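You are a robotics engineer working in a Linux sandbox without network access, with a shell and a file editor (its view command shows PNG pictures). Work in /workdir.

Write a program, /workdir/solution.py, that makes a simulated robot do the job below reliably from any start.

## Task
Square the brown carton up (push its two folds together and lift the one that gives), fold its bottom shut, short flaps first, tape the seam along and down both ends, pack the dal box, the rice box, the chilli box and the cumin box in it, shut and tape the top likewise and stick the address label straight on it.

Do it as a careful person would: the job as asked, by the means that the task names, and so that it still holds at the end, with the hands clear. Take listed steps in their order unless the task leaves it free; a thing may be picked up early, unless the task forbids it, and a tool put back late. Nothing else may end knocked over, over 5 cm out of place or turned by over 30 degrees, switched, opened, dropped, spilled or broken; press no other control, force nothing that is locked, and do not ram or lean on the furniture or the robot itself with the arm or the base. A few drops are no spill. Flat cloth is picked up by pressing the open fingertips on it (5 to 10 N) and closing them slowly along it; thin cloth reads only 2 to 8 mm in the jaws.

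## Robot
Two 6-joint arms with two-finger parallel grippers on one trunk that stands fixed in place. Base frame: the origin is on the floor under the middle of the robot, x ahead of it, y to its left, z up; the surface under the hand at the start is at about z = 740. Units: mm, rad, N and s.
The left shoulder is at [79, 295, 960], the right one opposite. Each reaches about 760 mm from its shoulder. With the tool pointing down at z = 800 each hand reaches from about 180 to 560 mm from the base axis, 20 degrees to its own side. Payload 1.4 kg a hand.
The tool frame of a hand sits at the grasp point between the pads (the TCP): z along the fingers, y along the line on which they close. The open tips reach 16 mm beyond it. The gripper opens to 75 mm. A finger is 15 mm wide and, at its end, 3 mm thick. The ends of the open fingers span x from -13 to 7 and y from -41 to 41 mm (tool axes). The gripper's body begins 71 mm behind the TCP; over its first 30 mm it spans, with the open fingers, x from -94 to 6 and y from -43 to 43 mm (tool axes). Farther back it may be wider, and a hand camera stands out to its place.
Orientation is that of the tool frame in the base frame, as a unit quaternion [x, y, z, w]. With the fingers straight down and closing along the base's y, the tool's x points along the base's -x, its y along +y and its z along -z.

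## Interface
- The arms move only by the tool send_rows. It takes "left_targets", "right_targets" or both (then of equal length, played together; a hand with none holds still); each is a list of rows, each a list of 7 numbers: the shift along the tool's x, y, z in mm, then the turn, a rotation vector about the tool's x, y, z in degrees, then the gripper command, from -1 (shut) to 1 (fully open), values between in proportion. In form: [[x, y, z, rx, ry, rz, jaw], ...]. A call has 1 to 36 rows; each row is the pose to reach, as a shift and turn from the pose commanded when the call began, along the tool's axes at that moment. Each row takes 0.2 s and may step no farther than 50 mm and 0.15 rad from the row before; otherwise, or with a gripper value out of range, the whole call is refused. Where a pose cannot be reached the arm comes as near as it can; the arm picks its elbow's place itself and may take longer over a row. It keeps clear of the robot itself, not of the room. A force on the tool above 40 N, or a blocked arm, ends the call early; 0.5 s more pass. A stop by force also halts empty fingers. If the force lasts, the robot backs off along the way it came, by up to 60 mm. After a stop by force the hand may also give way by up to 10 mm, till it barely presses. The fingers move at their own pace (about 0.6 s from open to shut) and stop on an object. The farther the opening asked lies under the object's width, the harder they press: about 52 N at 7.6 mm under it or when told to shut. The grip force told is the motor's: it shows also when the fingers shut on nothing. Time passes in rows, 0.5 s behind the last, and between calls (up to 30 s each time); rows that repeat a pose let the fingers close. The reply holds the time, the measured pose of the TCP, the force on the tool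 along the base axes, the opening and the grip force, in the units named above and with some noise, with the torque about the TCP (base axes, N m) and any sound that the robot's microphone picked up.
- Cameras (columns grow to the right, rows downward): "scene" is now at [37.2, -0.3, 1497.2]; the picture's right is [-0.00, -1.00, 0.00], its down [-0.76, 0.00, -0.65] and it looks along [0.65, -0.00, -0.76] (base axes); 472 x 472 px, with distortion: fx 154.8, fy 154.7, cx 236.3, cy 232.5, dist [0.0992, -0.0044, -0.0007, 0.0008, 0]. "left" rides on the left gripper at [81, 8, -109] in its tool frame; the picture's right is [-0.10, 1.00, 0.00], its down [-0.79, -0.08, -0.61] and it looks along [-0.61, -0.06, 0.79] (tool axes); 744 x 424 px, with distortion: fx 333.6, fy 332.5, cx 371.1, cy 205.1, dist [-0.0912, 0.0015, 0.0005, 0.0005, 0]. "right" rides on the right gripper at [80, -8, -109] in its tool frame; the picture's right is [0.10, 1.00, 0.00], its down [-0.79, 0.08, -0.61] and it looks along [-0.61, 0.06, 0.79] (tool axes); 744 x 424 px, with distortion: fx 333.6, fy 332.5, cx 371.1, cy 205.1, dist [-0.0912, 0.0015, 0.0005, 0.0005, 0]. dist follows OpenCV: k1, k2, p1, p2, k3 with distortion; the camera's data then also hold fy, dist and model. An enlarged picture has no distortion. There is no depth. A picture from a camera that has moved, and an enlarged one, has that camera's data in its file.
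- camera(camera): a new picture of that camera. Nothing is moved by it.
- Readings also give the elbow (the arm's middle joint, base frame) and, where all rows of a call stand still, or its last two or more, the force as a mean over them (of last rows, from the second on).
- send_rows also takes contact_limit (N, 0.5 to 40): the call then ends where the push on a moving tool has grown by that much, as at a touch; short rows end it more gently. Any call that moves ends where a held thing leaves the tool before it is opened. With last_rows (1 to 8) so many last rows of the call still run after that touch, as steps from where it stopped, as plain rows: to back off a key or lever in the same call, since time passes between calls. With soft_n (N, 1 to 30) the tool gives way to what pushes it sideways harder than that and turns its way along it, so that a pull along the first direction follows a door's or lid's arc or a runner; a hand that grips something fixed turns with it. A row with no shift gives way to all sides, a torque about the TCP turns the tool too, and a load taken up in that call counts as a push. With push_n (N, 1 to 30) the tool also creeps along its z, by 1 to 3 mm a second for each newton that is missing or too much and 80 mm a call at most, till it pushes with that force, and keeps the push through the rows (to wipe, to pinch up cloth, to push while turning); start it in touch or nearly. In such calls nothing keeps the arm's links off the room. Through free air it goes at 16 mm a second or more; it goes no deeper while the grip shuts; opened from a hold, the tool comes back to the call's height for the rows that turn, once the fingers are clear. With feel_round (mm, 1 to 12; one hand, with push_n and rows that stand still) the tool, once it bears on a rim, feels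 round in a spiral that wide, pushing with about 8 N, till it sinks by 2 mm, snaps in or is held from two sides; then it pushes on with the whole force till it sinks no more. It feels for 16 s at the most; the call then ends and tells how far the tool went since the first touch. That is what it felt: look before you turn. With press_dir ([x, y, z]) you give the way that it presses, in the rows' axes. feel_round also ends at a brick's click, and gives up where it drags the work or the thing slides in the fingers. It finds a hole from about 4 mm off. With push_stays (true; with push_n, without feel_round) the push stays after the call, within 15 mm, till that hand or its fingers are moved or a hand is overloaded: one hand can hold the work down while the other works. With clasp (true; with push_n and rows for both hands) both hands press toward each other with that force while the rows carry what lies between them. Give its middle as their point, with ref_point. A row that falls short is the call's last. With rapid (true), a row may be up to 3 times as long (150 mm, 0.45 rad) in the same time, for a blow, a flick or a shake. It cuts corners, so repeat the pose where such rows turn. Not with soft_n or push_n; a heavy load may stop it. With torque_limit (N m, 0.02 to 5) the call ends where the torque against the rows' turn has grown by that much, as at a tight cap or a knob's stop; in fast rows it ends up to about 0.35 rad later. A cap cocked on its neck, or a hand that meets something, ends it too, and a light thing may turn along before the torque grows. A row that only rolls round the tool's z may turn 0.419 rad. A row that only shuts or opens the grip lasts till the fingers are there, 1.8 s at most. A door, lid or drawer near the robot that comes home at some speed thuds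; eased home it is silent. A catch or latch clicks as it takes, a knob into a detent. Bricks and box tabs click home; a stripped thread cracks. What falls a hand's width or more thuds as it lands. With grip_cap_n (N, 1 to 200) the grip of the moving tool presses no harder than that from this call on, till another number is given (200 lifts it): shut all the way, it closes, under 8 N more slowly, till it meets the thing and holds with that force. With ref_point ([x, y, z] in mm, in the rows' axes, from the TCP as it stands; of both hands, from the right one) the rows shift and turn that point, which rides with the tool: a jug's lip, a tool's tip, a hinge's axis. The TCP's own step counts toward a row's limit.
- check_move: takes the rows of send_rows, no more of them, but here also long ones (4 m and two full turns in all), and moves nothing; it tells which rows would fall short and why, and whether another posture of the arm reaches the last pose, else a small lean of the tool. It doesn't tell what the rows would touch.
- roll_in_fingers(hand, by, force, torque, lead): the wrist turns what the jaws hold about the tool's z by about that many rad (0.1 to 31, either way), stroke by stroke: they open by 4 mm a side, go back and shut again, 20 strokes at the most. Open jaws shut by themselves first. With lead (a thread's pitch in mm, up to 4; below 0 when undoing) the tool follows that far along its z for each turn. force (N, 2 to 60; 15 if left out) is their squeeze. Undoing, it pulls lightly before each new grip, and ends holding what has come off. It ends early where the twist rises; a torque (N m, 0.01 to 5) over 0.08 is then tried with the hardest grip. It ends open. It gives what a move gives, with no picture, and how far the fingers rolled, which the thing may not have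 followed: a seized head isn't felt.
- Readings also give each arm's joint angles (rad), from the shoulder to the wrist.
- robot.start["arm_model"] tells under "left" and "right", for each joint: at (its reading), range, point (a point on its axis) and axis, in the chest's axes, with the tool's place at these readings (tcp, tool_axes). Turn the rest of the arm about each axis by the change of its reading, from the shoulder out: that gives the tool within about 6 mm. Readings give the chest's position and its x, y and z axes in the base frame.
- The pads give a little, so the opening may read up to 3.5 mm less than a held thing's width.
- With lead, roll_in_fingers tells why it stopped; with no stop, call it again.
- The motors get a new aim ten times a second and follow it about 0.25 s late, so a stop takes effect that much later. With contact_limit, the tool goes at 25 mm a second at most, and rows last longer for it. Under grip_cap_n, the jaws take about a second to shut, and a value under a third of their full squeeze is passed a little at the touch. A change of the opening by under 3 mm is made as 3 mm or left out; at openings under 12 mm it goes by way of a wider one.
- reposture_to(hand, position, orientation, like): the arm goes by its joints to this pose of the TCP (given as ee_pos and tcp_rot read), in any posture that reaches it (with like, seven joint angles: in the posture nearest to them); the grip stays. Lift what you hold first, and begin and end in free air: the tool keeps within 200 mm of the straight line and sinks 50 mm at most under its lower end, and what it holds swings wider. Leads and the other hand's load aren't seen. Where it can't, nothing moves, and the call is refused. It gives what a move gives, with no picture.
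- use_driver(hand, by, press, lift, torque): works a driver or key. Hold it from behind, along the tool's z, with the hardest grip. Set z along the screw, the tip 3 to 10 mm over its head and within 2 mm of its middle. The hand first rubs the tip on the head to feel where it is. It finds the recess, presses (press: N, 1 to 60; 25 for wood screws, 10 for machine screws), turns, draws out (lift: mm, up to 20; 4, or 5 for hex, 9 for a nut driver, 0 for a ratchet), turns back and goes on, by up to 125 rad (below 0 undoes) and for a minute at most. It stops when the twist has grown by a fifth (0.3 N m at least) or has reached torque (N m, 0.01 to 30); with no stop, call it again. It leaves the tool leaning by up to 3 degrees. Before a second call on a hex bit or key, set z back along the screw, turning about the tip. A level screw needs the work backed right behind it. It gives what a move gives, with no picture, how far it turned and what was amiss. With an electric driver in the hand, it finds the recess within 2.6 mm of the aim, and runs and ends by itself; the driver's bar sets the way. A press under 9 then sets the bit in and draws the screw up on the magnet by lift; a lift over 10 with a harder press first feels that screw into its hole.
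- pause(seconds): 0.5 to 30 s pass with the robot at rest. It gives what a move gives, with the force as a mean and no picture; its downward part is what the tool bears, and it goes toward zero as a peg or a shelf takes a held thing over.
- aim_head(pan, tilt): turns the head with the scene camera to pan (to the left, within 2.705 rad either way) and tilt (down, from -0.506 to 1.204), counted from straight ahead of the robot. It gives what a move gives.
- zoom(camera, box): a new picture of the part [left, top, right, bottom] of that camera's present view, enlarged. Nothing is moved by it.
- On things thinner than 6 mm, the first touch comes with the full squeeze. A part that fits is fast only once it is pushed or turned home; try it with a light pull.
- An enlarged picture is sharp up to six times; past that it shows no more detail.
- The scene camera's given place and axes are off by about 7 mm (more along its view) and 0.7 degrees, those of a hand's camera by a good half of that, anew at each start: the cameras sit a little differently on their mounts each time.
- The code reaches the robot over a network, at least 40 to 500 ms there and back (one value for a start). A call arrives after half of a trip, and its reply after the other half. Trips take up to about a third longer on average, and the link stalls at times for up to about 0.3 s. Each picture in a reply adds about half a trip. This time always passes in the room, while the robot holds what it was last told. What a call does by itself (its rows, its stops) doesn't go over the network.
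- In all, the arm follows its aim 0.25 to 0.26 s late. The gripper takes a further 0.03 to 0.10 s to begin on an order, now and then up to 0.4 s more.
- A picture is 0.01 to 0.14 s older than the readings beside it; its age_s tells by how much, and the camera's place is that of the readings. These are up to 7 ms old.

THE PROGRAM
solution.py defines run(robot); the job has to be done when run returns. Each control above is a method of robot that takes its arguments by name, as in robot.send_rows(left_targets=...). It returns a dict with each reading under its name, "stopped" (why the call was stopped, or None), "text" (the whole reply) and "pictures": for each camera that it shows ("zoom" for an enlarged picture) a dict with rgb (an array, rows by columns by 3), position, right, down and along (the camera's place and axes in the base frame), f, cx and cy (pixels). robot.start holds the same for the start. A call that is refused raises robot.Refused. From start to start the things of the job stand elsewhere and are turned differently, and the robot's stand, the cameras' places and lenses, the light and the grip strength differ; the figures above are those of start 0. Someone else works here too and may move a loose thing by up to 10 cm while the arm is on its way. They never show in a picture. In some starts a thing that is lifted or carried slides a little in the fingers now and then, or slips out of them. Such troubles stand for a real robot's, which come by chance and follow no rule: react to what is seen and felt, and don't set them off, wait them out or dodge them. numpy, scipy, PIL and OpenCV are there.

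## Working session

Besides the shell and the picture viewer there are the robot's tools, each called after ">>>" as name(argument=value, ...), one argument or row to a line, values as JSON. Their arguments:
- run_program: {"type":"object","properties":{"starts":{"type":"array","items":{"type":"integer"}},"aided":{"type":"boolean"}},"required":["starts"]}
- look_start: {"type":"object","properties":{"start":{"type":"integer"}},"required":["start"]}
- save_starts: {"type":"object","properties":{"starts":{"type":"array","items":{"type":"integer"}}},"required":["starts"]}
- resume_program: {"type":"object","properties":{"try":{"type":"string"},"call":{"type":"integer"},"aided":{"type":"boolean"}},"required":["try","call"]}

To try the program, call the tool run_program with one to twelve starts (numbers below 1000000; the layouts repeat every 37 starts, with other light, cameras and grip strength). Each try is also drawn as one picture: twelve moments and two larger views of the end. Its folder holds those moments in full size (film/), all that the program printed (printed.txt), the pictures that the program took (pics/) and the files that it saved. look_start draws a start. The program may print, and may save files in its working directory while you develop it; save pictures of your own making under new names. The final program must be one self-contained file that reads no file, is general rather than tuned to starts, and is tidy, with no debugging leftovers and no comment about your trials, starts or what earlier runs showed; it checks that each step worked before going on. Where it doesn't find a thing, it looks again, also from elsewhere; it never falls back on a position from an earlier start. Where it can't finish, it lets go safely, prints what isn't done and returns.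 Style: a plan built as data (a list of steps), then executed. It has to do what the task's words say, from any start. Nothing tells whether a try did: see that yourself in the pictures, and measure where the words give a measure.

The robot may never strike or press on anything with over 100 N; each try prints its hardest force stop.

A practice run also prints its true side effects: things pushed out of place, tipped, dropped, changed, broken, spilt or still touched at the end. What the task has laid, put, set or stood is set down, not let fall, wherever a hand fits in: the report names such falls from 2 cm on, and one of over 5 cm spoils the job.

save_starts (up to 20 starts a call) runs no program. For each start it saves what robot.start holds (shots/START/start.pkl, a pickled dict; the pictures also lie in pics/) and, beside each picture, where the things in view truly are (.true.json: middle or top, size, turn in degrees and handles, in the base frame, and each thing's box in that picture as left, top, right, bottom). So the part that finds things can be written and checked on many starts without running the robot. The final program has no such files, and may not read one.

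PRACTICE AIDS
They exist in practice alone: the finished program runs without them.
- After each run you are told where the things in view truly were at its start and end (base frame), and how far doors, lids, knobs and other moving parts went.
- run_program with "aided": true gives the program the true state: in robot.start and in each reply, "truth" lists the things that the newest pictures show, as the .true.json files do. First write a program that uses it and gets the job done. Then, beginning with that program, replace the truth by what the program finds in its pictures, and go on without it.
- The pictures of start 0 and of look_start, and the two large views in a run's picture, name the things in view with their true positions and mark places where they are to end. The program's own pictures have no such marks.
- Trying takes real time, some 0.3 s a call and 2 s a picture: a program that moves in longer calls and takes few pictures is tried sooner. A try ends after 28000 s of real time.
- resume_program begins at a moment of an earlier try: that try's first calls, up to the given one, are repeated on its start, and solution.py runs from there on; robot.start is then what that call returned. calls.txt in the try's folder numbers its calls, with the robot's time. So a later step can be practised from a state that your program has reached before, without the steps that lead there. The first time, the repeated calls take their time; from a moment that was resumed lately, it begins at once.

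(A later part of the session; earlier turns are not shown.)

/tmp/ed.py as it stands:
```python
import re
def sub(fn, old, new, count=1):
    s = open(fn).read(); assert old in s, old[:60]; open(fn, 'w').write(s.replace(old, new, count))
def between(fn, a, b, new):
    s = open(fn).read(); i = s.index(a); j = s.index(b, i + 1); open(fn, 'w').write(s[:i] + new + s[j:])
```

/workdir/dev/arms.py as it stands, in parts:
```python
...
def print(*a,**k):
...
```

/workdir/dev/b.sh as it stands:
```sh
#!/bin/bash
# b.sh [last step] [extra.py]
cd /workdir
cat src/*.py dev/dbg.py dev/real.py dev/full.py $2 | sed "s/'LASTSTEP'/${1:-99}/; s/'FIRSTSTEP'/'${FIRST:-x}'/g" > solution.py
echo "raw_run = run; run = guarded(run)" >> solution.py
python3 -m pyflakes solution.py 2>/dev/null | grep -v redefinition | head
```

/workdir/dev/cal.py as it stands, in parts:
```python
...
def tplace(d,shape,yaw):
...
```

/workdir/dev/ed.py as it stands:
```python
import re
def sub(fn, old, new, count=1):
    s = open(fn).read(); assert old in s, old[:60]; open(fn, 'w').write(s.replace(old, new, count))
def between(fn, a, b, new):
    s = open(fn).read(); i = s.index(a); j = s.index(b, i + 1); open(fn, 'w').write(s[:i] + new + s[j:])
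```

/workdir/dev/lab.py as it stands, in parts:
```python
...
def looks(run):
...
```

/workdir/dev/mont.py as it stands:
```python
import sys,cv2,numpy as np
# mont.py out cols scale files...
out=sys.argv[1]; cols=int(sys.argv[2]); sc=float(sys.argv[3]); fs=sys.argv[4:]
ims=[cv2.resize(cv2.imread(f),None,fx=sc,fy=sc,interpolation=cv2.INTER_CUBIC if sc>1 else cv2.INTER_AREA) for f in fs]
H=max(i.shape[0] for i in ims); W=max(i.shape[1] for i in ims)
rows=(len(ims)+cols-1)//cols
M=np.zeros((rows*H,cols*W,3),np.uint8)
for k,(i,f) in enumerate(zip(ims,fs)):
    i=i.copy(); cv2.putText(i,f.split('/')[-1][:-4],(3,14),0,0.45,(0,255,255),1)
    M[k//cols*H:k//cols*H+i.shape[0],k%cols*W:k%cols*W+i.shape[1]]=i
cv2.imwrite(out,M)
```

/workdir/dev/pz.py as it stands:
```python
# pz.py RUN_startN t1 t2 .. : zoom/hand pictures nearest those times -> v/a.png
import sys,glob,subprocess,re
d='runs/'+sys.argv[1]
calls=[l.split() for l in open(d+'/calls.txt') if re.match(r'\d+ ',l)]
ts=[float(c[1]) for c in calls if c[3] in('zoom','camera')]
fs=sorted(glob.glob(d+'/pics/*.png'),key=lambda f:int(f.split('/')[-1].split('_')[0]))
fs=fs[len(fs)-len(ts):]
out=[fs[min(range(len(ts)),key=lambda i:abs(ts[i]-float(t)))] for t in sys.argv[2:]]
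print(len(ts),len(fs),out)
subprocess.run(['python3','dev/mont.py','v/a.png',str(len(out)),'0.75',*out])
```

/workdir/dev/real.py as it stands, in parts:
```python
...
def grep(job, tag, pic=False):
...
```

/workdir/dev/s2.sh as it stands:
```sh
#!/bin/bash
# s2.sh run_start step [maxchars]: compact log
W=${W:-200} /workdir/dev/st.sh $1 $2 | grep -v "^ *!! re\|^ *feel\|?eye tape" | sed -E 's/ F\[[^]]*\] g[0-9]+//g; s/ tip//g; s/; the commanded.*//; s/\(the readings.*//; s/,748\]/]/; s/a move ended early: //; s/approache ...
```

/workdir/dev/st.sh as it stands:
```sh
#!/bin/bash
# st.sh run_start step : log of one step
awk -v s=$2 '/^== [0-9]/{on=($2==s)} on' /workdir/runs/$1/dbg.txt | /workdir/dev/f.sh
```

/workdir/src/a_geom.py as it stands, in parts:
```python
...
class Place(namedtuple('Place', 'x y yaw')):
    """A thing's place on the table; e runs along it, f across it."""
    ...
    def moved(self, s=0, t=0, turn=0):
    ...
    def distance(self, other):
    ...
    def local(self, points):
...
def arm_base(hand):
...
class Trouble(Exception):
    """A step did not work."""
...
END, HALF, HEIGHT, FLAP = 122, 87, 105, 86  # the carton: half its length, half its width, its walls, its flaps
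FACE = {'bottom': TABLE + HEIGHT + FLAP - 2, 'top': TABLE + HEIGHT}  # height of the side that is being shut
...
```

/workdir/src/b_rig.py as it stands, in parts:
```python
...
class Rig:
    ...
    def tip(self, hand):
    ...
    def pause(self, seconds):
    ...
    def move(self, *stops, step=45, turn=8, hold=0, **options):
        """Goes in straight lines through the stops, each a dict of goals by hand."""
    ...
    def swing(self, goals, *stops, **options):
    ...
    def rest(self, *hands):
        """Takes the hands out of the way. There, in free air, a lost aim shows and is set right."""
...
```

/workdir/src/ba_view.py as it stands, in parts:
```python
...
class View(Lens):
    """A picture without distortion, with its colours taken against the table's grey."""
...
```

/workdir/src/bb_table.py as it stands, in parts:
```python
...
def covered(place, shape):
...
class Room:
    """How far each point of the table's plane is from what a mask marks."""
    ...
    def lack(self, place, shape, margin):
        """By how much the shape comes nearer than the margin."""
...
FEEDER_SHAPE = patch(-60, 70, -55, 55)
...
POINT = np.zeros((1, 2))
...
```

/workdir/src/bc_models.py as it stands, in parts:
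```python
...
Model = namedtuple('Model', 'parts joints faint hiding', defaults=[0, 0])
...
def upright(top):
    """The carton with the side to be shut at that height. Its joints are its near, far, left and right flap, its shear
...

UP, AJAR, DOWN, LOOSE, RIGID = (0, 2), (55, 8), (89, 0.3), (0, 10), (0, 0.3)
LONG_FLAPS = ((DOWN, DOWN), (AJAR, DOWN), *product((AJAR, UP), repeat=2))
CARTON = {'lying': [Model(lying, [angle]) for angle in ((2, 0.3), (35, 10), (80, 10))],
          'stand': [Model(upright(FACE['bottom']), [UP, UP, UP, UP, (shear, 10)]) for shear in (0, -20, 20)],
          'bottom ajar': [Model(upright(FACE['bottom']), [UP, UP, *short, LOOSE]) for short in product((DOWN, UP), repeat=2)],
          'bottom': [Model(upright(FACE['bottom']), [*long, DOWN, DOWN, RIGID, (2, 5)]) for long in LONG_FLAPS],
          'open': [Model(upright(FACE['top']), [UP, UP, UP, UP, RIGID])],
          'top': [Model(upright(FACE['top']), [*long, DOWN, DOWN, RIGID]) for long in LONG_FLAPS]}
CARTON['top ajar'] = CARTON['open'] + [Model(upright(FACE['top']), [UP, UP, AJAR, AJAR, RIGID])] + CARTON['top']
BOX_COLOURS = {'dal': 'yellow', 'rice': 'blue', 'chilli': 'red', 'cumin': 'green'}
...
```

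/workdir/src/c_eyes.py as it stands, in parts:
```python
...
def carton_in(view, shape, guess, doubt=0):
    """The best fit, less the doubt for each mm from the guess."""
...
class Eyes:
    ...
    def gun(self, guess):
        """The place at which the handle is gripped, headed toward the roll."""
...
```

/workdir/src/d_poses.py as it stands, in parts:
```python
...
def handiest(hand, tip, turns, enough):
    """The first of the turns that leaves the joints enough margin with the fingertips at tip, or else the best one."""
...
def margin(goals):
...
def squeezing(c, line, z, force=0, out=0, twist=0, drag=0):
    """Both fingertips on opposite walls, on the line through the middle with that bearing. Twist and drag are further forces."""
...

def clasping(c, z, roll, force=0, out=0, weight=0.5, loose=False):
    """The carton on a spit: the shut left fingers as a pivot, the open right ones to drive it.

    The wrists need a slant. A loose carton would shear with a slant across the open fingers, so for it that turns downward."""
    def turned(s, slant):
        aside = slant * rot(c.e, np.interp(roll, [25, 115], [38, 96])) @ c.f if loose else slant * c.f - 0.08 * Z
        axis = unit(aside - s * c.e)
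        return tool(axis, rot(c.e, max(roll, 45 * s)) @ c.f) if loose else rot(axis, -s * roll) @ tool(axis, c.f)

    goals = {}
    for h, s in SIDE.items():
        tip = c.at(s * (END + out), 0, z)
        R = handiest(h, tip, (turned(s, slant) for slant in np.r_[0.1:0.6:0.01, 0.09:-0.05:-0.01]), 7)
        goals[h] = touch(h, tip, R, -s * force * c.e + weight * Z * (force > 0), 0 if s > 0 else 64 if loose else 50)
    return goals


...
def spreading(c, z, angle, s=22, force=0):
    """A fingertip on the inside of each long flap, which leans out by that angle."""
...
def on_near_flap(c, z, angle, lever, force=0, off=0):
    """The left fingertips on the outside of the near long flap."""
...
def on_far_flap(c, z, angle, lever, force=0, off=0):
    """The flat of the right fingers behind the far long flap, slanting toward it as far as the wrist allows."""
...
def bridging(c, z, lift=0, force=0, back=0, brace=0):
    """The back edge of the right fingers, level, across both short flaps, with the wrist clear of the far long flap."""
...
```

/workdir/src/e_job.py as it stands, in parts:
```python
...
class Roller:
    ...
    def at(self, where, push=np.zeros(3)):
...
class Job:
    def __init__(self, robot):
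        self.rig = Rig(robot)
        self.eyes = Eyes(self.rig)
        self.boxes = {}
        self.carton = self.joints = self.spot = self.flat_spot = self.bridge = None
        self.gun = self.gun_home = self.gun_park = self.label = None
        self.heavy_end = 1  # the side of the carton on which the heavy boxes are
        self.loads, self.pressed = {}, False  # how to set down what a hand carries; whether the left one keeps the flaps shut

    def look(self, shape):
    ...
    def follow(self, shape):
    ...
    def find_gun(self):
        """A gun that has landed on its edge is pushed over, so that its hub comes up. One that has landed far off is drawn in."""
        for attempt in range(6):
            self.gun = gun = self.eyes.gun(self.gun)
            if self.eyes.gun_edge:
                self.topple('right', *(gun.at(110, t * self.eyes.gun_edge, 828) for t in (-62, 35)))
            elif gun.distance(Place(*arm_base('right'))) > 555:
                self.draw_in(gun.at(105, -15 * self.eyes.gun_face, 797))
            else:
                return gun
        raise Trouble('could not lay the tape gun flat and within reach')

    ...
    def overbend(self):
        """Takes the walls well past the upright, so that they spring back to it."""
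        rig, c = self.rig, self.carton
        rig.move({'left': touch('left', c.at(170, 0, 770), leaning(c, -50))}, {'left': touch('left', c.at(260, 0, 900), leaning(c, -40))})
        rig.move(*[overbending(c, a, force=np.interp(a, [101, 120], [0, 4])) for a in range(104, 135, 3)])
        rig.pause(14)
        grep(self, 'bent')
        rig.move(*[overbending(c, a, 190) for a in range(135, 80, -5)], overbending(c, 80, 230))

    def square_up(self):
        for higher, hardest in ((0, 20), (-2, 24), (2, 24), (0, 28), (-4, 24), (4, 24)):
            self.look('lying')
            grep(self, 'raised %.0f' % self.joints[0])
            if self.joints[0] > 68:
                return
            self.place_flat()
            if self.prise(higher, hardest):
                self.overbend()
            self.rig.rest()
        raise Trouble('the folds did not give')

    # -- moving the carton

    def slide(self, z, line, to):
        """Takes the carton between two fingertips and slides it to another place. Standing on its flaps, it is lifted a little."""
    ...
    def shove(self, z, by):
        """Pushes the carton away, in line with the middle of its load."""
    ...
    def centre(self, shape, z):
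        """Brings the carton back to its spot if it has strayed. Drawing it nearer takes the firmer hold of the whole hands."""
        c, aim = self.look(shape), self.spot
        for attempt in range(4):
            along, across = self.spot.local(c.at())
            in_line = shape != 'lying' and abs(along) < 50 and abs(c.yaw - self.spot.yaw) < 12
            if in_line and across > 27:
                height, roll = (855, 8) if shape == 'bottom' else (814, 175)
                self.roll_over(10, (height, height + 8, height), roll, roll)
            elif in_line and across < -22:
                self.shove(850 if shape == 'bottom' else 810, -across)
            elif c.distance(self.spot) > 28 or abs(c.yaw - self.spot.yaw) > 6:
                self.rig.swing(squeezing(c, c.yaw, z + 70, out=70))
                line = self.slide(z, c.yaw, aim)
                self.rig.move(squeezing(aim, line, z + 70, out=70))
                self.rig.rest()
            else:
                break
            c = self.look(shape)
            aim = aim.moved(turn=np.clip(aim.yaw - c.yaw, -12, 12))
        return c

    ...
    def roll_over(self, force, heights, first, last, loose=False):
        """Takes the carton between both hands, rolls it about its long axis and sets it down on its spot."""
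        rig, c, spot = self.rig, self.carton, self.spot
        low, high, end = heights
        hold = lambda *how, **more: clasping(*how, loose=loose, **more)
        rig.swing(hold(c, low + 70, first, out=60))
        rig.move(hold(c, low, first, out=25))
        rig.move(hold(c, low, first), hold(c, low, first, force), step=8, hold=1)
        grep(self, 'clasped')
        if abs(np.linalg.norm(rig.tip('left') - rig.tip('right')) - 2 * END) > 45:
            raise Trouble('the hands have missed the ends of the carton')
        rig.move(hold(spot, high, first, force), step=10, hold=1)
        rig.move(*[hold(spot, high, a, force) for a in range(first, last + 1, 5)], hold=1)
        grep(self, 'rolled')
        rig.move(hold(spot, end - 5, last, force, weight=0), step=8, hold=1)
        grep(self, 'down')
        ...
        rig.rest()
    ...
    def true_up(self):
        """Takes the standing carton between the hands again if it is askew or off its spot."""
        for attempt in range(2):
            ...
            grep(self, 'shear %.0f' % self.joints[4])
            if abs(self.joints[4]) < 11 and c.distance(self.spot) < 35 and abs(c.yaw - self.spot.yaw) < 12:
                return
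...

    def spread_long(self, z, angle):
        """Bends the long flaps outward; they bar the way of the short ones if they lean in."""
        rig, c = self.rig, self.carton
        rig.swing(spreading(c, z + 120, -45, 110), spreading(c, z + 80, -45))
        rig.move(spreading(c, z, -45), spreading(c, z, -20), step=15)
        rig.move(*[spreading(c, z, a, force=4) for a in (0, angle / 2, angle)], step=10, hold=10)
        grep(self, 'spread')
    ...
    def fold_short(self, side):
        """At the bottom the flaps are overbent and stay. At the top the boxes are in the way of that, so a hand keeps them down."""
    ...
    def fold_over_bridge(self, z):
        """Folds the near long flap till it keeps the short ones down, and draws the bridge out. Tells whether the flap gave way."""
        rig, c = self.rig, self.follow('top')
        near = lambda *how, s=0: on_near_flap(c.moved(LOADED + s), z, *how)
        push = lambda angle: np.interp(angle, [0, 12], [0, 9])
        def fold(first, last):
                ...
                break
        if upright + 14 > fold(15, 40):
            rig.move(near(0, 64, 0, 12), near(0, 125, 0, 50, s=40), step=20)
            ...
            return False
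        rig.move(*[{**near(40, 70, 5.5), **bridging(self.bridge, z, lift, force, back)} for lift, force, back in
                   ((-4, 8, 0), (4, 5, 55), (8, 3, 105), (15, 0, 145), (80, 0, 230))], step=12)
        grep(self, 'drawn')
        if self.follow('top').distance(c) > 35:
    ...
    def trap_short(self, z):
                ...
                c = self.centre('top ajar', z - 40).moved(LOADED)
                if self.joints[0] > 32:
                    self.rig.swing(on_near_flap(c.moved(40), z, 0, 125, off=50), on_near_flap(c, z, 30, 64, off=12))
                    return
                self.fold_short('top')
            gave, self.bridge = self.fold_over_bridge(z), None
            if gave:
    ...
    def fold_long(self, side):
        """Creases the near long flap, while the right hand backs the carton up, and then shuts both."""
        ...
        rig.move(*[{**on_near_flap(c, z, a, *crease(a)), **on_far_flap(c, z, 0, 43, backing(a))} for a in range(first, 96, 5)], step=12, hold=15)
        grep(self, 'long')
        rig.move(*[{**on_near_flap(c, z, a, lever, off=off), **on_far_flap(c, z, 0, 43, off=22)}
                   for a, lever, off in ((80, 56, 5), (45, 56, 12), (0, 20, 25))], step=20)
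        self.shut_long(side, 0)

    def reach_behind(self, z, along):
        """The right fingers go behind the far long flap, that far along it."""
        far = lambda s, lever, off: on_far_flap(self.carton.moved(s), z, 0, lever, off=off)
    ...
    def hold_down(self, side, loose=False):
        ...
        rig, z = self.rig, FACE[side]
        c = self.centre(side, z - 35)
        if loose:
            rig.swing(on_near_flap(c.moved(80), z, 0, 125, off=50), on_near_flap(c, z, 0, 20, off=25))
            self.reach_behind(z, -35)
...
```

```bash
cd /workdir; dev/s2.sh 105_start62 2 900; dev/s2.sh 105_start62 4 900; dev/s2.sh 105_start62 5 1300; grep "tape gun" runs/105_start57/err.txt | tail -22 | head -9 | cut -c1-90; dev/s2.sh 105_start57 10 700
```

```text
== 2 square the carton up call 94 t=136;raised -3 t=136 i:([394,-48,828],-81);p32 13 t=185 l[458 160 744] e[21 38 -11] | r[451 -227 829] e[10 -42 -15] i:([404,41,828],-91) lw:28.4;bent t=210 l[455 300 897] e[3 0 -3] | r[451 27 877] e[5 10 33] i:([404,16,828],-89) lw:135;raised 90 t=217 i:([402,14,828],-89);

== 4 stand the carton bottom up call 137 t=245;clasped t=256 l[444 137 829] e[10 18 -8] | r[459 -109 831] e[19 -21 -6] i:([404,9,829],-87);rolled t=264 l[444 145 922] e[0 15 -8] | r[457 -96 916] e[14 -20 -14] i:([451,48,966],-79) lw:75.1;down t=266 l[445 145 880] e[2 14 0] | r[455 -96 868] e[13 -19 -11] i:([453,46,922],-79) lw:75.3;

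== 5 fold the short flaps of the bottom call 148 t=277; ?eye carton stand 0.92 [-1 0 -1 -10 -18] [454 18 100] err [-28 -2 0];shear -18 t=277 i:([451,46,921],-80);clasped t=289 l[428 128 880] e[1 3 -3] | r[469 -79 888] e[2 -4 -3] i:([488,72,922],-48) lw:60.4; ## 290 left hand out of reach, : row 2 (row 2: the arm can't take that pose from this posture; short by 5 mm and 0.017 rad);rolled t=291 l[436 130 889] e[-9 -1 -12] | r[451 -79 889] e[10 -3 -11] i:([488,71,926],-54) lw:57.4;down t=293 l[437 130 876] e[-8 -2 -5] | r[454 -78 884] e[13 -1 5] i:([489,74,921],-53) lw:56.5; ?eye carton stand 0.94 [-8 3 6 -1 -21] [510 33 125] err [-30 -5 -0]; moved carton [449 27 91] [510 33 125];shear -21 t=304 i:([497,61,921],-55);goal {'l': [396, 196, 946], 'r': [593, -133, 866]} t=316 l[407 185 947] e[0 0 0] | r[613 -119 816] e[0 0 0] i:([497,61,921],-55) lw:66.5;>> Trouble: stopped in row 32 (right hand): the arm was blocked; ?eye carton stand 0.94 [-6 3 10 -1 -21] [510 33 125] err [-31 -5 -0];shear -21 t=337 i:([497,61,921],-55);goal {'l': [416, 166, 876], 'r': [571, -107, 821]} t=348 l[427 156 876] e[0 0 0] | r[580 -94 772] e[0 0 0] i:([497,61,921],-55) lw:66.5;>> Trouble: stopped in row 2 (right hand): the force on the tool passed its limit at 40 N ; ?eye carton stand 0.94 [-6 1 1 2 -24] [51

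771 tape gun None hand4 rise 0 None None
779 tape gun None 0.83 0 [ 606. -367.   98.] None
801 tape gun None 0.83 0 [ 605. -367.   98.] None
810 tape gun None hand12 rise 0 [ 619. -448.   99.] [-83.   5.   1.]
812 tape gun None hand4 rise 0 None None
821 tape gun None 0.83 0 [ 605. -367.   98.] None
831 tape gun None hand12 rise 0 [ 619. -447.   99.] [-81.   5.   1.]
833 tape gun None hand4 rise 0 None None
842 tape gun None 0.83 0 [ 605. -367.   98.] None
== 10 tape the other end and half of the bottom call 247 t=532;bare [-110 110] t=563 l[436 88 941] e[1 3 -5] i:([441,36,921],90) lbf:93.9 rbf:93.4; moved tape gun [381 -463 232] [416 -279 243];touch t=628 l[431 92 928] e[43 -34 91] | r[467 -29 1140] e[0 2 -9] i:([441,36,921],90) lbf:93.9 rbf:92.5; roller true [-45 1] 941 err [-4 -3 2];side t=635 l[431 92 928] e[43 -34 90] | r[576 -7 1099] e[5 -3 -31] i:([433,36,921],90) lbf:93.9 rbf:92.7 btf:6.4; roller true [-28 116] 899 err [-1 -5 0]; roller true [-137 -4] 899 err [-3 -8 1];wall t=648 l[430 89 929] e[44 -31 88] | r[455 -117 1070] e[3 -33 -51] i:([437,36,921],90) lbf:93.9 rbf:93.2; roller true [-136 -6] 870 err [-4 -9 1];wall t=651 l[430 89
```

```bash
cd /workdir && for d in runs/104_start* runs/105_start*; do echo -n "${d:5:3}:${d##*start} "; awk '/^== [0-9]/{on=($2==4||$2==5)} on' $d/dbg.txt | grep -E "^(clasped|rolled|down|shear|span|short)" | sed -E 's/^(clasped|rolled|down) .*\],(-?[0-9]+),[^)]*\)( lw:([0-9]+))?.*/\1\2\/\4/; s/^(shear -?[0-9]+).*/\1/; s/^(span [0-9]+).*/\1/; s/^short.*\)/short/; s/clasped/c/; s/rolled/r/; s/down/d/' | tr '\n' ' ' | cut -c1-170; echo; done; sed -n '/^def touch/,/^def [a-z]*(/p;/^def loaded/,/^$/p' src/a_geom.py src/b_rig.py | head -30
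```

```text
104:20 c-88/85 c-88/85 c-88/85 

104:21 c-88/ r-89/86 d-90/85 shear -7 span 176 short lw:87.6 lbf:153.6 rbf:147.9 

104:23 c-92/ r-92/80 d-92/80 shear -12 span 175 short lw:87.1 lbf:150.2 rbf:151.3 

104:25 c-85/ r-79/76 d-80/76 shear -16 span 182 short lw:87.7 lbf:152 rbf:154.3 

104:26 c-90/92 r-92/ d-92/ shear 1 span 170 short lbf:149.6 rbf:150.8 

104:29 c-97/ r-99/ d-98/ shear -3 span 174 short lbf:150.8 rbf:149.8 

104:33 c-97/ r-95/86 d-94/84 shear -5 span 176 short lw:87.7 lbf:152.8 rbf:153.3 

104:35 c-94/92 r-90/86 d-90/86 shear -3 span 169 short lw:87.7 lbf:149.2 rbf:149.6 

104:8 c-85/ r-80/75 d-80/74 shear -15 span 179 short lbf:54 

105:37 c-88/ r-90/87 d-90/ shear -1 span 176 short lbf:151.3 rbf:151.1 

105:38 c-88/ r-94/95 d-94/95 shear 4 span 174 short lbf:151.2 rbf:151.1 

105:39 c-88/ r-82/83 d-82/82 shear -6 span 179 short lw:87.7 lbf:152.8 rbf:152.2 

105:40 c-88/ r-89/85 d-88/85 shear -5 span 178 short lw:87.5 lbf:151.3 rbf:151.8 

105:42 c-88/ r-89/83 d-88/84 shear -9 span 174 short lw:87.7 lbf:150.3 rbf:152.7 

105:43 c-91/ r-93/ d-93/ shear -5 span 177 short lbf:152.1 rbf:152.2 

105:45 c-85/ r-80/73 d-80/74 shear -16 c-81/86 r-89/83 d-89/84 shear -5 span 181 short lbf:149.8 rbf:154.2 

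105:57 c-89/92 r-87/ d-87/87 shear -4 span 175 short lw:87.7 lbf:154.3 rbf:150.5 

105:60 c-95/ r-92/81 d-93/80 shear -13 c-92/84 r-95/84 d-96/84 shear -8 span 178 short lw:87.5 lbf:150.7 rbf:151.8 

105:62 c-87/ r-79/75 d-79/75 shear -18 c-48/60 r-54/57 d-53/56 shear -21 shear -21 shear -24 

def loaded(hand, p, R, loads, gap=None):
    """The command that keeps the soft arm at (p, R) while it exerts the (force, point) loads."""
    q, margin = solve(hand, p, R)
    p0, R0, joints = chain(hand, q)
    torque = np.array([sum(np.cross(at - point, force) @ axis for force, at in loads) for point, axis in joints])
    p1, R1, _ = chain(hand, np.clip(q + np.degrees(torque / STIFFNESS), LOW + 1.5, HIGH - 1.5))
    return Goal(p1, R1, gap)

def touch(hand, tip, R, force=(0, 0, 0), gap=None):
    """Goal that puts the fingertips at tip, pushing with that force."""
    return loaded(hand, tip - R @ FINGERTIP, R, [(np.asarray(force, float), tip)], gap)


class Trouble(Exception):
    """A step did not work."""


class Slipped(Trouble):
    """What a hand carried has left its fingers."""


# ---------------------------------------------------------------- the things

END, HALF, HEIGHT, FLAP = 122, 87, 105, 86  # the carton: half its length, half its width, its walls, its flaps
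FACE = {'bottom': TABLE + HEIGHT + FLAP - 2, 'top': TABLE + HEIGHT}  # height of the side that is being shut
BOXES = {'dal': (100, 50, 66), 'rice': (100, 50, 66), 'chilli': (85, 45, 60), 'cumin': (85, 45, 60)}
Box = namedtuple('Box', 'name length width height')
# ---------------------------------------------------------------- moving

REST = {h: Goal(np.array([270.0, 560 * s, 1040]), tool(heading(50 * s, 50))) for h, s in SIDE.items()}
```

```bash
cd /workdir; python3 dev/pz.py 105_start57 801 810 812; grep -E "gun" runs/105_start57/dbg.txt | tail -40 | grep -v "?eye" | head -5 | cut -c1-150;  grep "tape gun" runs/105_start57/err.txt | awk '$1>560 && $1<775' | cut -c1-80 | tr '\n' ';'
```

```text
144 144 ['runs/105_start57/pics/417_zoom.png', 'runs/105_start57/pics/419_right.png', 'runs/105_start57/pics/421_right.png']
== 3 lay the tape gun ready call 105 t=163
   moved tape gun [ 381. -463.  232.] [ 416. -279.  243.]
   moved tape gun [ 380. -464.  232.] [ 516. -394.  107.]
   moved tape gun [ 516. -394.  107.] [ 605. -367.   98.]
   moved tape gun [ 618. -447.  100.] [ 606. -367.   98.]
563 tape gun None 0.89 0 [ 416. -279.  243.] None;573 tape gun None hand12 rise 0 [ 414. -293.  245.] [ 8. -5.  1.];575 tape gun None hand4 rise 0 [ 414. -291.  245.] [ 7. -4.  1.];595 tape gun None 0.91 0 [ 388. -449.  231.] None;602 tape gun None hand12 rise 0 [ 381. -465.  232.] [13. -4.  1.];604 tape gun None hand4 rise 0 [ 380. -464.  232.] [13. -2.  1.];703 tape gun None 0.72 90 [ 516. -394.  107.] [-0. 21. -2.];716 tape gun None 0.83 0 [ 605. -367.   98.] None;727 tape gun None hand12 rise 0 [ 618. -447.  100.] [-81.   5.   2.];729 tape gun None hand4 rise 0 None None;738 tape gun None 0.83 0 [ 606. -367.   98.] None;748 tape gun None hand12 rise 0 [ 618. -448.   99.] [-82.   4.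   1.];750 tape gun None hand4 rise 0 None None;758 tape gun None 0.83 0 [ 606. -367.   98.] None;768 tape gun None hand12 rise 0 [ 618. -447.   99.] [-82.   5.   1.];771 tape gun None hand4 rise 0 None None;
```

View /workdir/v/a.png

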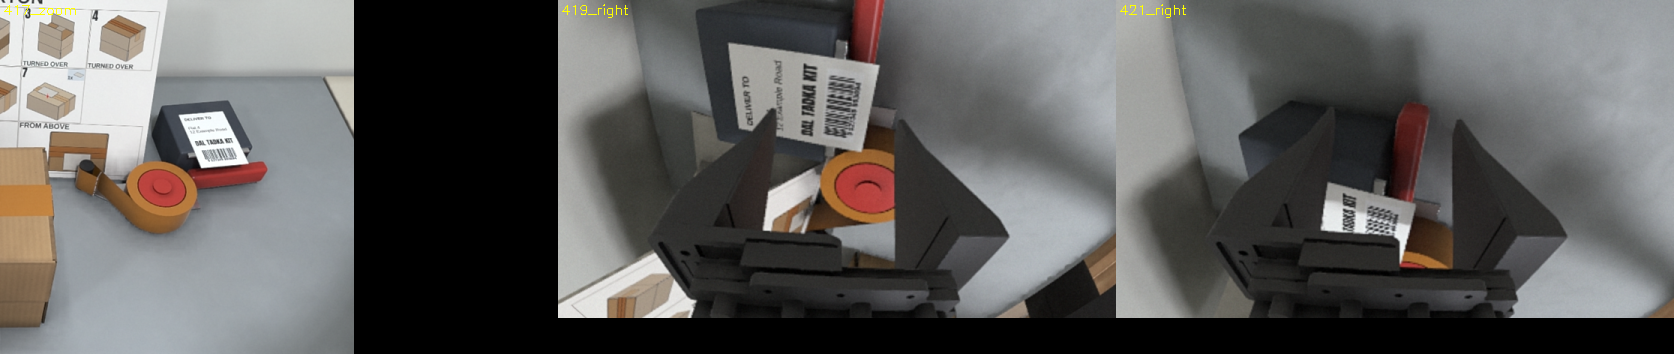

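```bash
cd /workdir && cat > /tmp/e.py <<'E'
exec(open('dev/ed.py').read())
J='src/e_job.py'; P='src/d_poses.py'; M='src/bc_models.py'
sub(P,"def clasping(c, z, roll, force=0, out=0, weight=0.5, loose=False):","def clasping(c, z, roll, force=0, out=0, weight=0.5, loose=False, skew=0):")
sub(P,"        tip = c.at(s * (END + out), 0, z)\n        R = handiest(h, tip, (turned","        tip = c.moved(turn=skew).at(s * (END + out), 0, z)\n        R = handiest(h, tip, (turned")
sub(J,"hold = lambda *how, **more: clasping(*how, loose=loose, **more)","hold = lambda at, z, roll, *how, **more: clasping(at, z, roll, *how, loose=loose, skew=loose * (first - roll) / 18, **more)")
sub(J,'''and sets it down on its spot."""''','''and sets it down on its spot.

        A loose carton tends to shear one way as it rolls, which the hands make up for."""''')
sub(J,'''if it is askew or off its spot."""''','''if it is off its spot or askew, short of where they would slip."""''')
sub(J,"if abs(self.joints[4]) < 11 and c.distance","if not 12 < abs(self.joints[4]) < 17.5 and c.distance")
sub(J,"One that has landed far off is drawn in.","One far off or by the feeder is drawn in.")
sub(J,"elif gun.distance(Place(*arm_base('right'))) > 555:","elif gun.distance(Place(*arm_base('right'))) > 555 or Room(covered(self.label, FEEDER_SHAPE)).lack(gun, POINT, 60):")
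between(J,"            in_line = shape != 'lying' and","                self.rig.swing(squeezing(c, c.yaw, z + 70","""            height, roll = (855, 8) if shape == 'bottom' else (814, 175)
            in_line = shape != 'lying' and abs(along) < 70 and abs(c.yaw - self.spot.yaw) < 22
            if c.distance(self.spot) < 28 and abs(c.yaw - self.spot.yaw) < 6 and -22 < across:
                break
            if in_line and attempt < 3 and min(margin(clasping(c, height + up, roll, out=out)) for up, out in ((0, 0), (70, 60))) > 1:
                self.roll_over(10, (height, height + 8, height), roll, roll)
            elif in_line and across < -22:
                self.shove(850 if shape == 'bottom' else 810, -across)
            else:
""")
sub(J,"""                self.rig.rest()
            else:
                break
            c = self.look(shape)
            aim = aim.moved(turn=np.clip(aim.yaw - c.yaw, -12, 12))
""","""                self.rig.rest()
                aim = aim.moved(turn=np.clip(self.spot.yaw - self.look(shape).yaw, -12, 12))
            c = self.look(shape)
""")
sub(J,"Drawing it nearer takes the firmer hold of the whole hands.","The whole hands hold it best, where they can reach its ends.")
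sub(J,"""        rig.swing(spreading(c, z + 120, -45, 110), spreading(c, z + 80, -45))
        rig.move(spreading(c, z, -45), spreading(c, z, -20), step=15)
""","""        inside = -np.clip(max(self.joints[:2]) + 18, 45, 65)
        rig.swing(spreading(c, z + 120, inside, 110), spreading(c, z + 80, inside))
        rig.move(spreading(c, z, inside), spreading(c, z, -20), step=15)
""")
sub(J,"Folds the near long flap till it keeps the short ones down, and draws the bridge out. Tells whether the flap gave way.","Folds the near long flap till it keeps the short ones down, and draws the bridge out. Tells whether the flap gave way.\n\n        The flap is left time to set, since the carton slides under a firm push once the bridge has gone.")
sub(J,"fold(15, 40):","fold(15, 50):")
between(J,"        rig.move(*[{**near(40, 70, 5.5)","        grep(self, 'drawn')","""        rig.pause(14)
        for lift, force, back in ((-8, 22, 0), (2, 7, 0), (4, 5, 25), (4, 5, 55), (8, 3, 105), (15, 0, 145), (80, 0, 230)):
            rig.move({**near(42, 70, 2.5), **bridging(self.bridge, z, lift, force, back)}, step=12)
            grep(self, 'back')
""")
sub(J,"""                self.fold_short('top')
            gave""","""                if max(self.joints[:2]) > 8:
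                    self.spread_long(z, 25)
                self.fold_short('top')
            gave""")
sub(J,"""        grep(self, 'long')
        rig.move(*[{**on_near_flap(c, z, a, lever, off=off), **on_far_flap(c, z, 0, 43, off=22)}
                   for a, lever, off in ((80, 56, 5), (45, 56, 12), (0, 20, 25))], step=20)
""","""        grep(self, 'long')
        reached = rig.tip('left')
        rig.move(*[{**on_near_flap(c, z, a, lever, off=off), **on_far_flap(c, z, 0, 43, off=22)}
                   for a, lever, off in ((80, 56, 5), (45, 56, 12), (0, 20, 25))], step=20)
        if self.follow(side).local(reached)[1] < -62:
            raise Trouble('the near long flap did not fold')
""")
sub(J,"""        if loose:
            rig.swing(on_near_flap(c.moved(80)""","""        if loose and self.joints[0] < 28:
            self.fold_long(side)
        elif loose:
            rig.swing(on_near_flap(c.moved(80)""")
sub(J,"c = self.centre(side, z - 35)\n        if loose","c = self.centre('top ajar' if loose and side == 'top' else side, z - 35)\n        if loose")
sub(M,"CARTON['top ajar'] = CARTON['open'] + [Model(upright(FACE['top']), [UP, UP, AJAR, AJAR, RIGID])] + CARTON['top']",
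"""CARTON['top ajar'] = CARTON['open'] + CARTON['top'] + [
    Model(upright(FACE['top']), [*flaps, RIGID]) for flaps in ((UP, UP, AJAR, AJAR), (LEANING, LOOSE, DOWN, DOWN), (LEANING, AJAR, DOWN, DOWN))]""")
sub(M,"UP, AJAR, DOWN, LOOSE, RIGID = (0, 2), (55, 8),","UP, LEANING, AJAR, DOWN, LOOSE, RIGID = (0, 2), (22, 8), (55, 8),")
E
python3 /tmp/e.py; cat > /tmp/t2.py <<'E'
exec(open('dev/cal.py').read())
for run,t0,t1 in (('105_start38',1235,1420),('105_start40',1000,1050),('105_start42',1240,1420)):
    out=[]
    for l in looks(run):
        if l['name']=='carton' and l['info'][0]=='scene' and t0<l['time']<t1:
            v=View(l['pic'],l['fix'],l['grey']); m=carton_in(v,'top ajar',Place(*l['info'][1])); tp=tplace(l,'top',m.place.yaw)
            if m.score: out.append('%d:%.2f %s e%s'%(l['time'],m.score,m.joints[:2].round(),tp and tp.local(m.place.at()).round()))
    print(run,' '.join(out))
exec(open('dev/reach.py').read())
for x in (340,370,400,490,520,550):
    print(x,[[round(min(margin(clasping(Place(x,y,yaw), h+up, roll, out=out)) for up,out in ((0,0),(70,60)))) for yaw in (72,82,92,102,112)] for h,roll in ((814,175),(855,8)) for y in (-20,60)])
E
python3 /tmp/t2.py; for s in 40 42 38; do dev/at.sh 105_start$s 18; done
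```

```text
105_start38 1254:0.98 [38.  3.] e[ 3. -1.] 1281:0.98 [30.  3.] e[ 2. -1.] 1308:0.95 [39.  3.] e[ 2. -1.] 1325:0.95 [11. 15.] e[-1. -1.] 1360:0.98 [16.  3.] e[-1. -1.] 1388:0.98 [26.  4.] e[ 1. -1.] 1388:0.98 [28.  4.] e[ 1. -1.]
105_start40 1018:0.93 [59.  4.] e[2. 4.] 1045:0.93 [50.  3.] e[1. 3.]
105_start42 1253:0.97 [31. 89.] e[ 2. -1.] 1253:0.96 [25. 57.] e[ 2. -1.] 1286:0.97 [40. 89.] e[1. 0.] 1302:0.90 [44. 89.] e[ 3. -1.] 1319:0.89 [14. 60.] e[1. 0.] 1382:0.98 [18. 34.] e[ 1. -0.] 1382:0.98 [29. 34.] e[1. 0.] 1415:0.97 [36. 89.] e[2. 1.]
340 [[1, 7, 7, 2, 1], [2, 2, 7, 6, 5], [1, 2, 4, 1, 1], [1, 1, 2, 1, 1]]
370 [[1, 7, 7, 3, 1], [1, 4, 6, 7, 6], [1, 3, 7, 1, 1], [1, 1, 4, 1, 1]]
400 [[5, 7, 7, 5, 2], [2, 4, 7, 7, 7], [1, 7, 7, 1, 1], [1, 1, 7, 5, 1]]
490 [[7, 7, 7, 7, 2], [2, 5, 7, 7, 7], [7, 7, 7, 7, 1], [1, 7, 7, 7, 7]]
520 [[7, 7, 7, 7, 1], [0, 6, 7, 7, 7], [7, 7, 7, 7, 1], [1, 7, 7, 8, 7]]
550 [[7, 7, 7, 7, 0], [0, 7, 7, 7, 7], [7, 7, 7, 7, 0], [1, 7, 7, 8, 7]]
410 960.3 s pause
437 1119.3 s pause
497 1192.7 s pause
```

```bash
cd /workdir && cat > /tmp/e.py <<'E'
exec(open('dev/ed.py').read())
J='src/e_job.py'; M='src/bc_models.py'
sub(M,"""CARTON['top ajar'] = CARTON['open'] + CARTON['top'] + [
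    Model(upright(FACE['top']), [*flaps, RIGID]) for flaps in ((UP, UP, AJAR, AJAR), (LEANING, LOOSE, DOWN, DOWN), (LEANING, AJAR, DOWN, DOWN))]""","CARTON['top ajar'] = CARTON['open'] + [Model(upright(FACE['top']), [UP, UP, AJAR, AJAR, RIGID])] + CARTON['top']")
sub(M,"UP, LEANING, AJAR, DOWN, LOOSE, RIGID = (0, 2), (22, 8), (55, 8),","UP, AJAR, DOWN, LOOSE, RIGID = (0, 2), (55, 8),")
sub(J,"""        if loose and self.joints[0] < 28:
            self.fold_long(side)
        elif loose:
""","""        if loose:
""")
sub(J,"c = self.centre('top ajar' if loose and side == 'top' else side, z - 35)","c = self.centre(side, z - 35)")
sub(J,"        inside = -np.clip(max(self.joints[:2]) + 18, 45, 65)\n","")
sub(J,"def spread_long(self, z, angle):","def spread_long(self, z, angle, inside=-45):")
sub(J,"""                if max(self.joints[:2]) > 8:
                    self.spread_long(z, 25)
""","""                self.spread_long(z, 25, -58)
""")
sub(J,"if self.joints[0] > 32:","if self.creased == 'top':")
sub(J,"""            raise Trouble('the near long flap did not fold')
""","""            raise Trouble('the near long flap did not fold')
        self.creased = side
""")
sub(J,"        self.heavy_end = 1 ","        self.creased = None  # the side whose near long flap was last folded right down\n        self.heavy_end = 1 ")
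sub(J,"((0, 0), (70, 60))) > 1:","((0, 0), (70, 60))) > 3:")
E
python3 /tmp/e.py; grep -n "pickle\|__dict__\|setattr" dev/*.py | grep -v "^dev/lab\|^dev/spots" | cut -c1-170 | head; FIRST=18 dev/b.sh 18
```

```text
dev/arms.py:1:import cv2, json, pickle, time
dev/arms.py:19:        with open('state.pkl','ab') as f: pickle.dump((s.last['time'],s.key(),s.cmd,s.jaw,s.mem),f)
dev/arms.py:25:                    try: e=pickle.load(f)
dev/ceil.py:2:rows=pickle.load(open('/tmp/dry/rows.pkl','rb')); c=Place(*map(float,sys.argv[1:4])); out=[]
dev/dbg.py:2:import os, pickle, glob, builtins, traceback
dev/dbg.py:42:    if JOB[0].spot is not None and not os.path.exists('rooms.pkl'): pickle.dump((E.edges.free, E.fixed.free, E.wide), open('rooms.pkl', 'wb'))
dev/dbg.py:44:    with open('state2.pkl', 'ab') as f: pickle.dump((rig.state['time'], key(rig.state), pack(rig.aim), pack(d), pack(e)), f)
dev/dbg.py:58:            try: yield pickle.load(f)
dev/dbg.py:70:        E = job.eyes; E.edges, E.fixed = Room.__new__(Room), Room.__new__(Room); E.edges.free, E.fixed.free, E.wide = pickle.load(open(src.replace('state2',
dev/dry.py:2:import sys,pickle,os,builtins,numpy as np,re
```

>>> resume_program(
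  try="105_start40",
  call=410,
  aided=true,
)

```text
start 40: the program ran to its end; ended at 960 s after 1 calls; force stops 0; side effects: kit carton right top is still touched; kit carton left top is still touched; picture: runs/106_start40/film.png
truly, at the start (base frame, mm): dal box middle [305.0, 189.0, 773.0], turned -86.0 degrees; brown carton inside top [407.0, -42.0, 828.0], turned -100.0 degrees; rice box middle [339.0, 346.0, 773.0], turned -19.0 degrees; chilli box middle [411.0, 143.0, 770.0], turned 146.0 degrees; cumin box middle [564.0, 138.0, 770.0], turned -87.0 degrees; address label middle [615.0, -417.0, 815.0], turned -117.0 degrees; brown carton back bottom flap middle [329.0, -201.0, 752.0], turned to 0.0 degrees (shut 90.0, open 0.0); brown carton front bottom flap middle [358.0, -34.0, 742.0], turned to 0.0 degrees (shut 90.0, open 0.0); brown carton left bottom flap middle [368.0, 0.0, 749.0], turned to 0.0 degrees (shut 90.0, open 0.0); brown carton back wall middle [422.0, -217.0, 752.0], turned to 178.0 degrees (shut 90.0, open 0.0); brown carton left wall middle [457.0, -15.0, 749.0], turned to 2.0 degrees (shut 90.0, open 0.0); brown carton back top flap middle [514.0, -233.0, 752.0], turned to 0.0 degrees (shut 90.0, open 0.0); brown carton front top flap middle [543.0, -66.0, 742.0], turned to 0.0 degrees (shut 90.0, open 0.0); brown carton left top flap middle [545.0, -31.0, 749.0], turned to 0.0 degrees (shut 90.0, open 0.0)
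truly, at the end (base frame, mm): brown carton middle [381.0, 14.0, 792.0], turned 92.0 degrees; dal box middle [512.0, 80.0, 780.0], turned -94.0 degrees; rice box middle [430.0, 83.0, 780.0], turned -85.0 degrees; chilli box middle [509.0, -50.0, 777.0], turned -82.0 degrees; cumin box middle [426.0, -49.0, 777.0], turned -88.0 degrees; address label middle [615.0, -417.0, 815.0], turned -117.0 degrees; brown carton right top flap middle [466.0, 99.0, 827.0], turned to 106.8 degrees (shut 90.0, open 0.0); brown carton right wall middle [464.0, 140.0, 792.0], turned to 88.7 degrees (shut 90.0, open 0.0); brown carton back wall middle [555.0, 23.0, 792.0], turned to 91.3 degrees (shut 90.0, open 0.0); brown carton back top flap middle [555.0, 23.0, 886.0], turned to 0.3 degrees (shut 90.0, open 0.0); brown carton back bottom flap middle [512.0, 22.0, 742.0], turned to 90.0 degrees (shut 90.0, open 0.0); brown carton front bottom flap middle [424.0, 15.0, 742.0], turned to 90.0 degrees (shut 90.0, open 0.0); brown carton front top flap middle [381.0, 14.0, 886.0], turned to -0.9 degrees (shut 90.0, open 0.0); brown carton left top flap middle [470.0, -61.0, 830.0], turned to 101.9 degrees (shut 90.0, open 0.0); brown carton left bottom flap middle [470.0, -60.0, 745.0], turned to 89.7 degrees (shut 90.0, open 0.0); brown carton left wall middle [472.0, -103.0, 792.0], turned to 88.7 degrees (shut 90.0, open 0.0)
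truly, parts that move: brown carton back bottom flap turns from 90 (shut) to 0 (open) degrees: 0 at the start, -1.5 to 90.4 on the way, 90 at the end; brown carton front bottom flap turns from 90 (shut) to 0 (open) degrees: 0 at the start, -1.5 to 90.4 on the way, 90 at the end; brown carton left bottom flap turns from 90 (shut) to 0 (open) degrees: 0 at the start, 0 to 151.3 on the way, 89.7 at the end; brown carton back wall turns from 90 (shut) to 0 (open) degrees: 178 at the start, 45 to 178 on the way, 91.3 at the end; brown carton left wall turns from 90 (shut) to 0 (open) degrees: 2 at the start, 2 to 135 on the way, 88.7 at the end; brown carton back top flap turns from 90 (shut) to 0 (open) degrees: 0 at the start, -1.9 to 4.3 on the way, 0.3 at the end; brown carton front top flap turns from 90 (shut) to 0 (open) degrees: 0 at the start, -2.7 to 7.6 on the way, -0.9 at the end; brown carton left top flap turns from 90 (shut) to 0 (open) degrees: 0 at the start, 0 to 108.9 on the way, 101.9 at the end
```

```bash
cd /workdir && tail -5 runs/106_start40/printed.txt | cut -c1-250; tail -5 runs/106_start40/dbg.txt | cut -c1-250; sed -n 36,90p dev/dbg.py | cut -c1-200
```

```text
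cwd /workdir/runs/106_start40
restored 960.3 960.3
== END t=960
    return r
Rig.send, Rig.call = send, call
JOB = [None]; NCALL = [0]
def key(s): return np.r_[s['left_ee_pos'], s['right_ee_pos']]
def save_state(rig):
    d = {k: v for k, v in vars(JOB[0]).items() if k not in ('rig', 'eyes', 'loads')}; E = JOB[0].eyes
    if JOB[0].spot is not None and not os.path.exists('rooms.pkl'): pickle.dump((E.edges.free, E.fixed.free, E.wide), open('rooms.pkl', 'wb'))
    e = {k: v for k, v in vars(E).items() if k not in ('rig', 'edges', 'fixed', 'wide') and not k.startswith('_')}
    with open('state2.pkl', 'ab') as f: pickle.dump((rig.state['time'], key(rig.state), pack(rig.aim), pack(d), pack(e)), f)
def pack(v):
    if isinstance(v, (Place, Goal, Box)): return ('@', type(v).__name__, tuple(v))
    if isinstance(v, dict): return {k: pack(x) for k, x in v.items()}
    if isinstance(v, list): return [pack(x) for x in v]
    return v
def unpack(v):
    if isinstance(v, tuple) and len(v) == 3 and isinstance(v[0], str) and v[0] == '@': return globals()[v[1]](*v[2])
    if isinstance(v, dict): return {k: unpack(x) for k, x in v.items()}
    if isinstance(v, list): return [unpack(x) for x in v]
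    return v
def states(fn):
    with open(fn, 'rb') as f:
        while True:
            try: yield pickle.load(f)
            except EOFError: return
HOME = None
def restore(job):
    JOB[0] = job; s = job.rig.state; best = None
    if s['time'] == 0: return
    mine = '*_start' + (re.findall(r'start(\d+)', os.getcwd()) or ['*'])[0]; cands = []; log('cwd', os.getcwd())
    for fn in glob.glob('/workdir/runs/%s/state2.pkl' % mine):
        cands += [(abs(s['time'] - e[0]) / 30 + np.abs(e[1] - key(s)).max() + 5 * (not e[3].get('done')) + 99 * (np.abs(np.subtract(e[3]['gun_home'][2][:2], HOME)).max() > 25 if HOME and e[3].get('gun
    if cands: _, src, best = min(cands, key=lambda c: c[0])
    if best:
        job.rig.aim = unpack(best[2]); vars(job).update(unpack(best[3])); vars(job.eyes).update(unpack(best[4]))
        E = job.eyes; E.edges, E.fixed = Room.__new__(Room), Room.__new__(Room); E.edges.free, E.fixed.free, E.wide = pickle.load(open(src.replace('state2', 'rooms'), 'rb'))
    log('restored', best and best[0], s['time'])

def guarded(f):
    def run(robot):
        try: f(robot)
        except Exception: log(traceback.format_exc()[-200:].replace('\n', ' '))
        try: robot.camera(camera='scene')
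        except Exception: pass
    return run
```

```bash
cd /workdir && cat dev/full.py | cut -c1-220; sed -n 1,3p dev/at.sh
```

```text
print = lambda *a: log('>>', *a)
def run(robot):
    job = Job(robot); restore(job); first = getattr(job, 'step', 0) + (0 if not hasattr(job, 'done') else job.done)
    if 'FIRSTSTEP'.isdigit(): first = int('FIRSTSTEP')
    for k, (what, step, *args) in list(enumerate(PLAN))[first:LAST if LAST > 0 else first - LAST]:
        job.step, job.done = k, 0
        log('==', k, what, 'call', NCALL[0], 't=%.0f' % job.rig.state['time'])
        if not work(job, step, args):
            work(job, Job.back_off, []); log('== GAVE UP'); return
        if k == 0: log('== spot', np.round(job.spot), 'flat', np.round(job.flat_spot), 'park', np.round(job.gun_park))
        job.done = 1; job.rig.pause(0.5); save_state(job.rig)
    log('== END', 't=%.0f' % job.rig.state['time'])
LAST = int('LASTSTEP')
#!/bin/bash
# at.sh run step : number of the call before that step
t=$(grep "^== $2 " /workdir/runs/$1/dbg.txt | sed 's/.*t=//'); awk -v t=$t '$2<t+0.6 && $4=="pause"{l=$0} END{print l}' /workdir/runs/$1/calls.txt
```

```bash
cd /workdir; FIRST=18 dev/b.sh -1
```

```text
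(no output)
```

>>> resume_program(
  try="105_start40",
  call=410,
  aided=true,
)

```text
start 40: the program ran to its end; ended at 1065 s after 33 calls; force stops 0; side effects: kit carton back top is still touched; kit carton front top is still touched; picture: runs/107_start40/film.png
truly, at the start (base frame, mm): dal box middle [305.0, 189.0, 773.0], turned -86.0 degrees; brown carton inside top [407.0, -42.0, 828.0], turned -100.0 degrees; rice box middle [339.0, 346.0, 773.0], turned -19.0 degrees; chilli box middle [411.0, 143.0, 770.0], turned 146.0 degrees; cumin box middle [564.0, 138.0, 770.0], turned -87.0 degrees; address label middle [615.0, -417.0, 815.0], turned -117.0 degrees; brown carton back bottom flap middle [329.0, -201.0, 752.0], turned to 0.0 degrees (shut 90.0, open 0.0); brown carton front bottom flap middle [358.0, -34.0, 742.0], turned to 0.0 degrees (shut 90.0, open 0.0); brown carton left bottom flap middle [368.0, 0.0, 749.0], turned to 0.0 degrees (shut 90.0, open 0.0); brown carton back wall middle [422.0, -217.0, 752.0], turned to 178.0 degrees (shut 90.0, open 0.0); brown carton left wall middle [457.0, -15.0, 749.0], turned to 2.0 degrees (shut 90.0, open 0.0); brown carton back top flap middle [514.0, -233.0, 752.0], turned to 0.0 degrees (shut 90.0, open 0.0); brown carton front top flap middle [543.0, -66.0, 742.0], turned to 0.0 degrees (shut 90.0, open 0.0); brown carton left top flap middle [545.0, -31.0, 749.0], turned to 0.0 degrees (shut 90.0, open 0.0)
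truly, at the end (base frame, mm): brown carton middle [401.0, 12.0, 792.0], turned 88.0 degrees; dal box middle [536.0, 69.0, 780.0], turned -98.0 degrees; chilli box middle [524.0, -62.0, 777.0], turned -86.0 degrees; cumin box middle [441.0, -55.0, 777.0], turned -93.0 degrees; address label middle [615.0, -417.0, 815.0], turned -117.0 degrees; brown carton right top flap middle [492.0, 89.0, 839.0], turned to 90.0 degrees (shut 90.0, open 0.0); brown carton back top flap middle [531.0, 10.0, 843.0], turned to 90.3 degrees (shut 90.0, open 0.0); brown carton right wall middle [493.0, 132.0, 792.0], turned to 88.9 degrees (shut 90.0, open 0.0); brown carton front top flap middle [444.0, 10.0, 843.0], turned to 90.3 degrees (shut 90.0, open 0.0); brown carton back wall middle [575.0, 8.0, 792.0], turned to 91.1 degrees (shut 90.0, open 0.0); brown carton left top flap middle [484.0, -69.0, 839.0], turned to 90.0 degrees (shut 90.0, open 0.0); brown carton left wall middle [483.0, -112.0, 792.0], turned to 88.9 degrees (shut 90.0, open 0.0); red tape gun middle [343.0, -551.0, 769.0], turned -125.0 degrees; leaflet middle [768.0, -110.0, 873.0], turned -90.0 degrees
truly, parts that move: brown carton back bottom flap turns from 90 (shut) to 0 (open) degrees: 0 at the start, 0 to 90 on the way, 90 at the end; brown carton front bottom flap turns from 90 (shut) to 0 (open) degrees: 0 at the start, 0 to 90 on the way, 90 at the end; brown carton left bottom flap turns from 90 (shut) to 0 (open) degrees: 0 at the start, 0 to 89.7 on the way, 89.7 at the end; brown carton back wall turns from 90 (shut) to 0 (open) degrees: 178 at the start, 91.1 to 178 on the way, 91.1 at the end; brown carton left wall turns from 90 (shut) to 0 (open) degrees: 2 at the start, 2 to 88.9 on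 the way, 88.9 at the end; brown carton back top flap turns from 90 (shut) to 0 (open) degrees: 0 at the start, -0.2 to 90.3 on the way, 90.3 at the end; brown carton front top flap turns from 90 (shut) to 0 (open) degrees: 0 at the start, -0.9 to 90.3 on the way, 90.3 at the end; brown carton left top flap turns from 90 (shut) to 0 (open) degrees: 0 at the start, 0 to 102.9 on the way, 90 at the end
```

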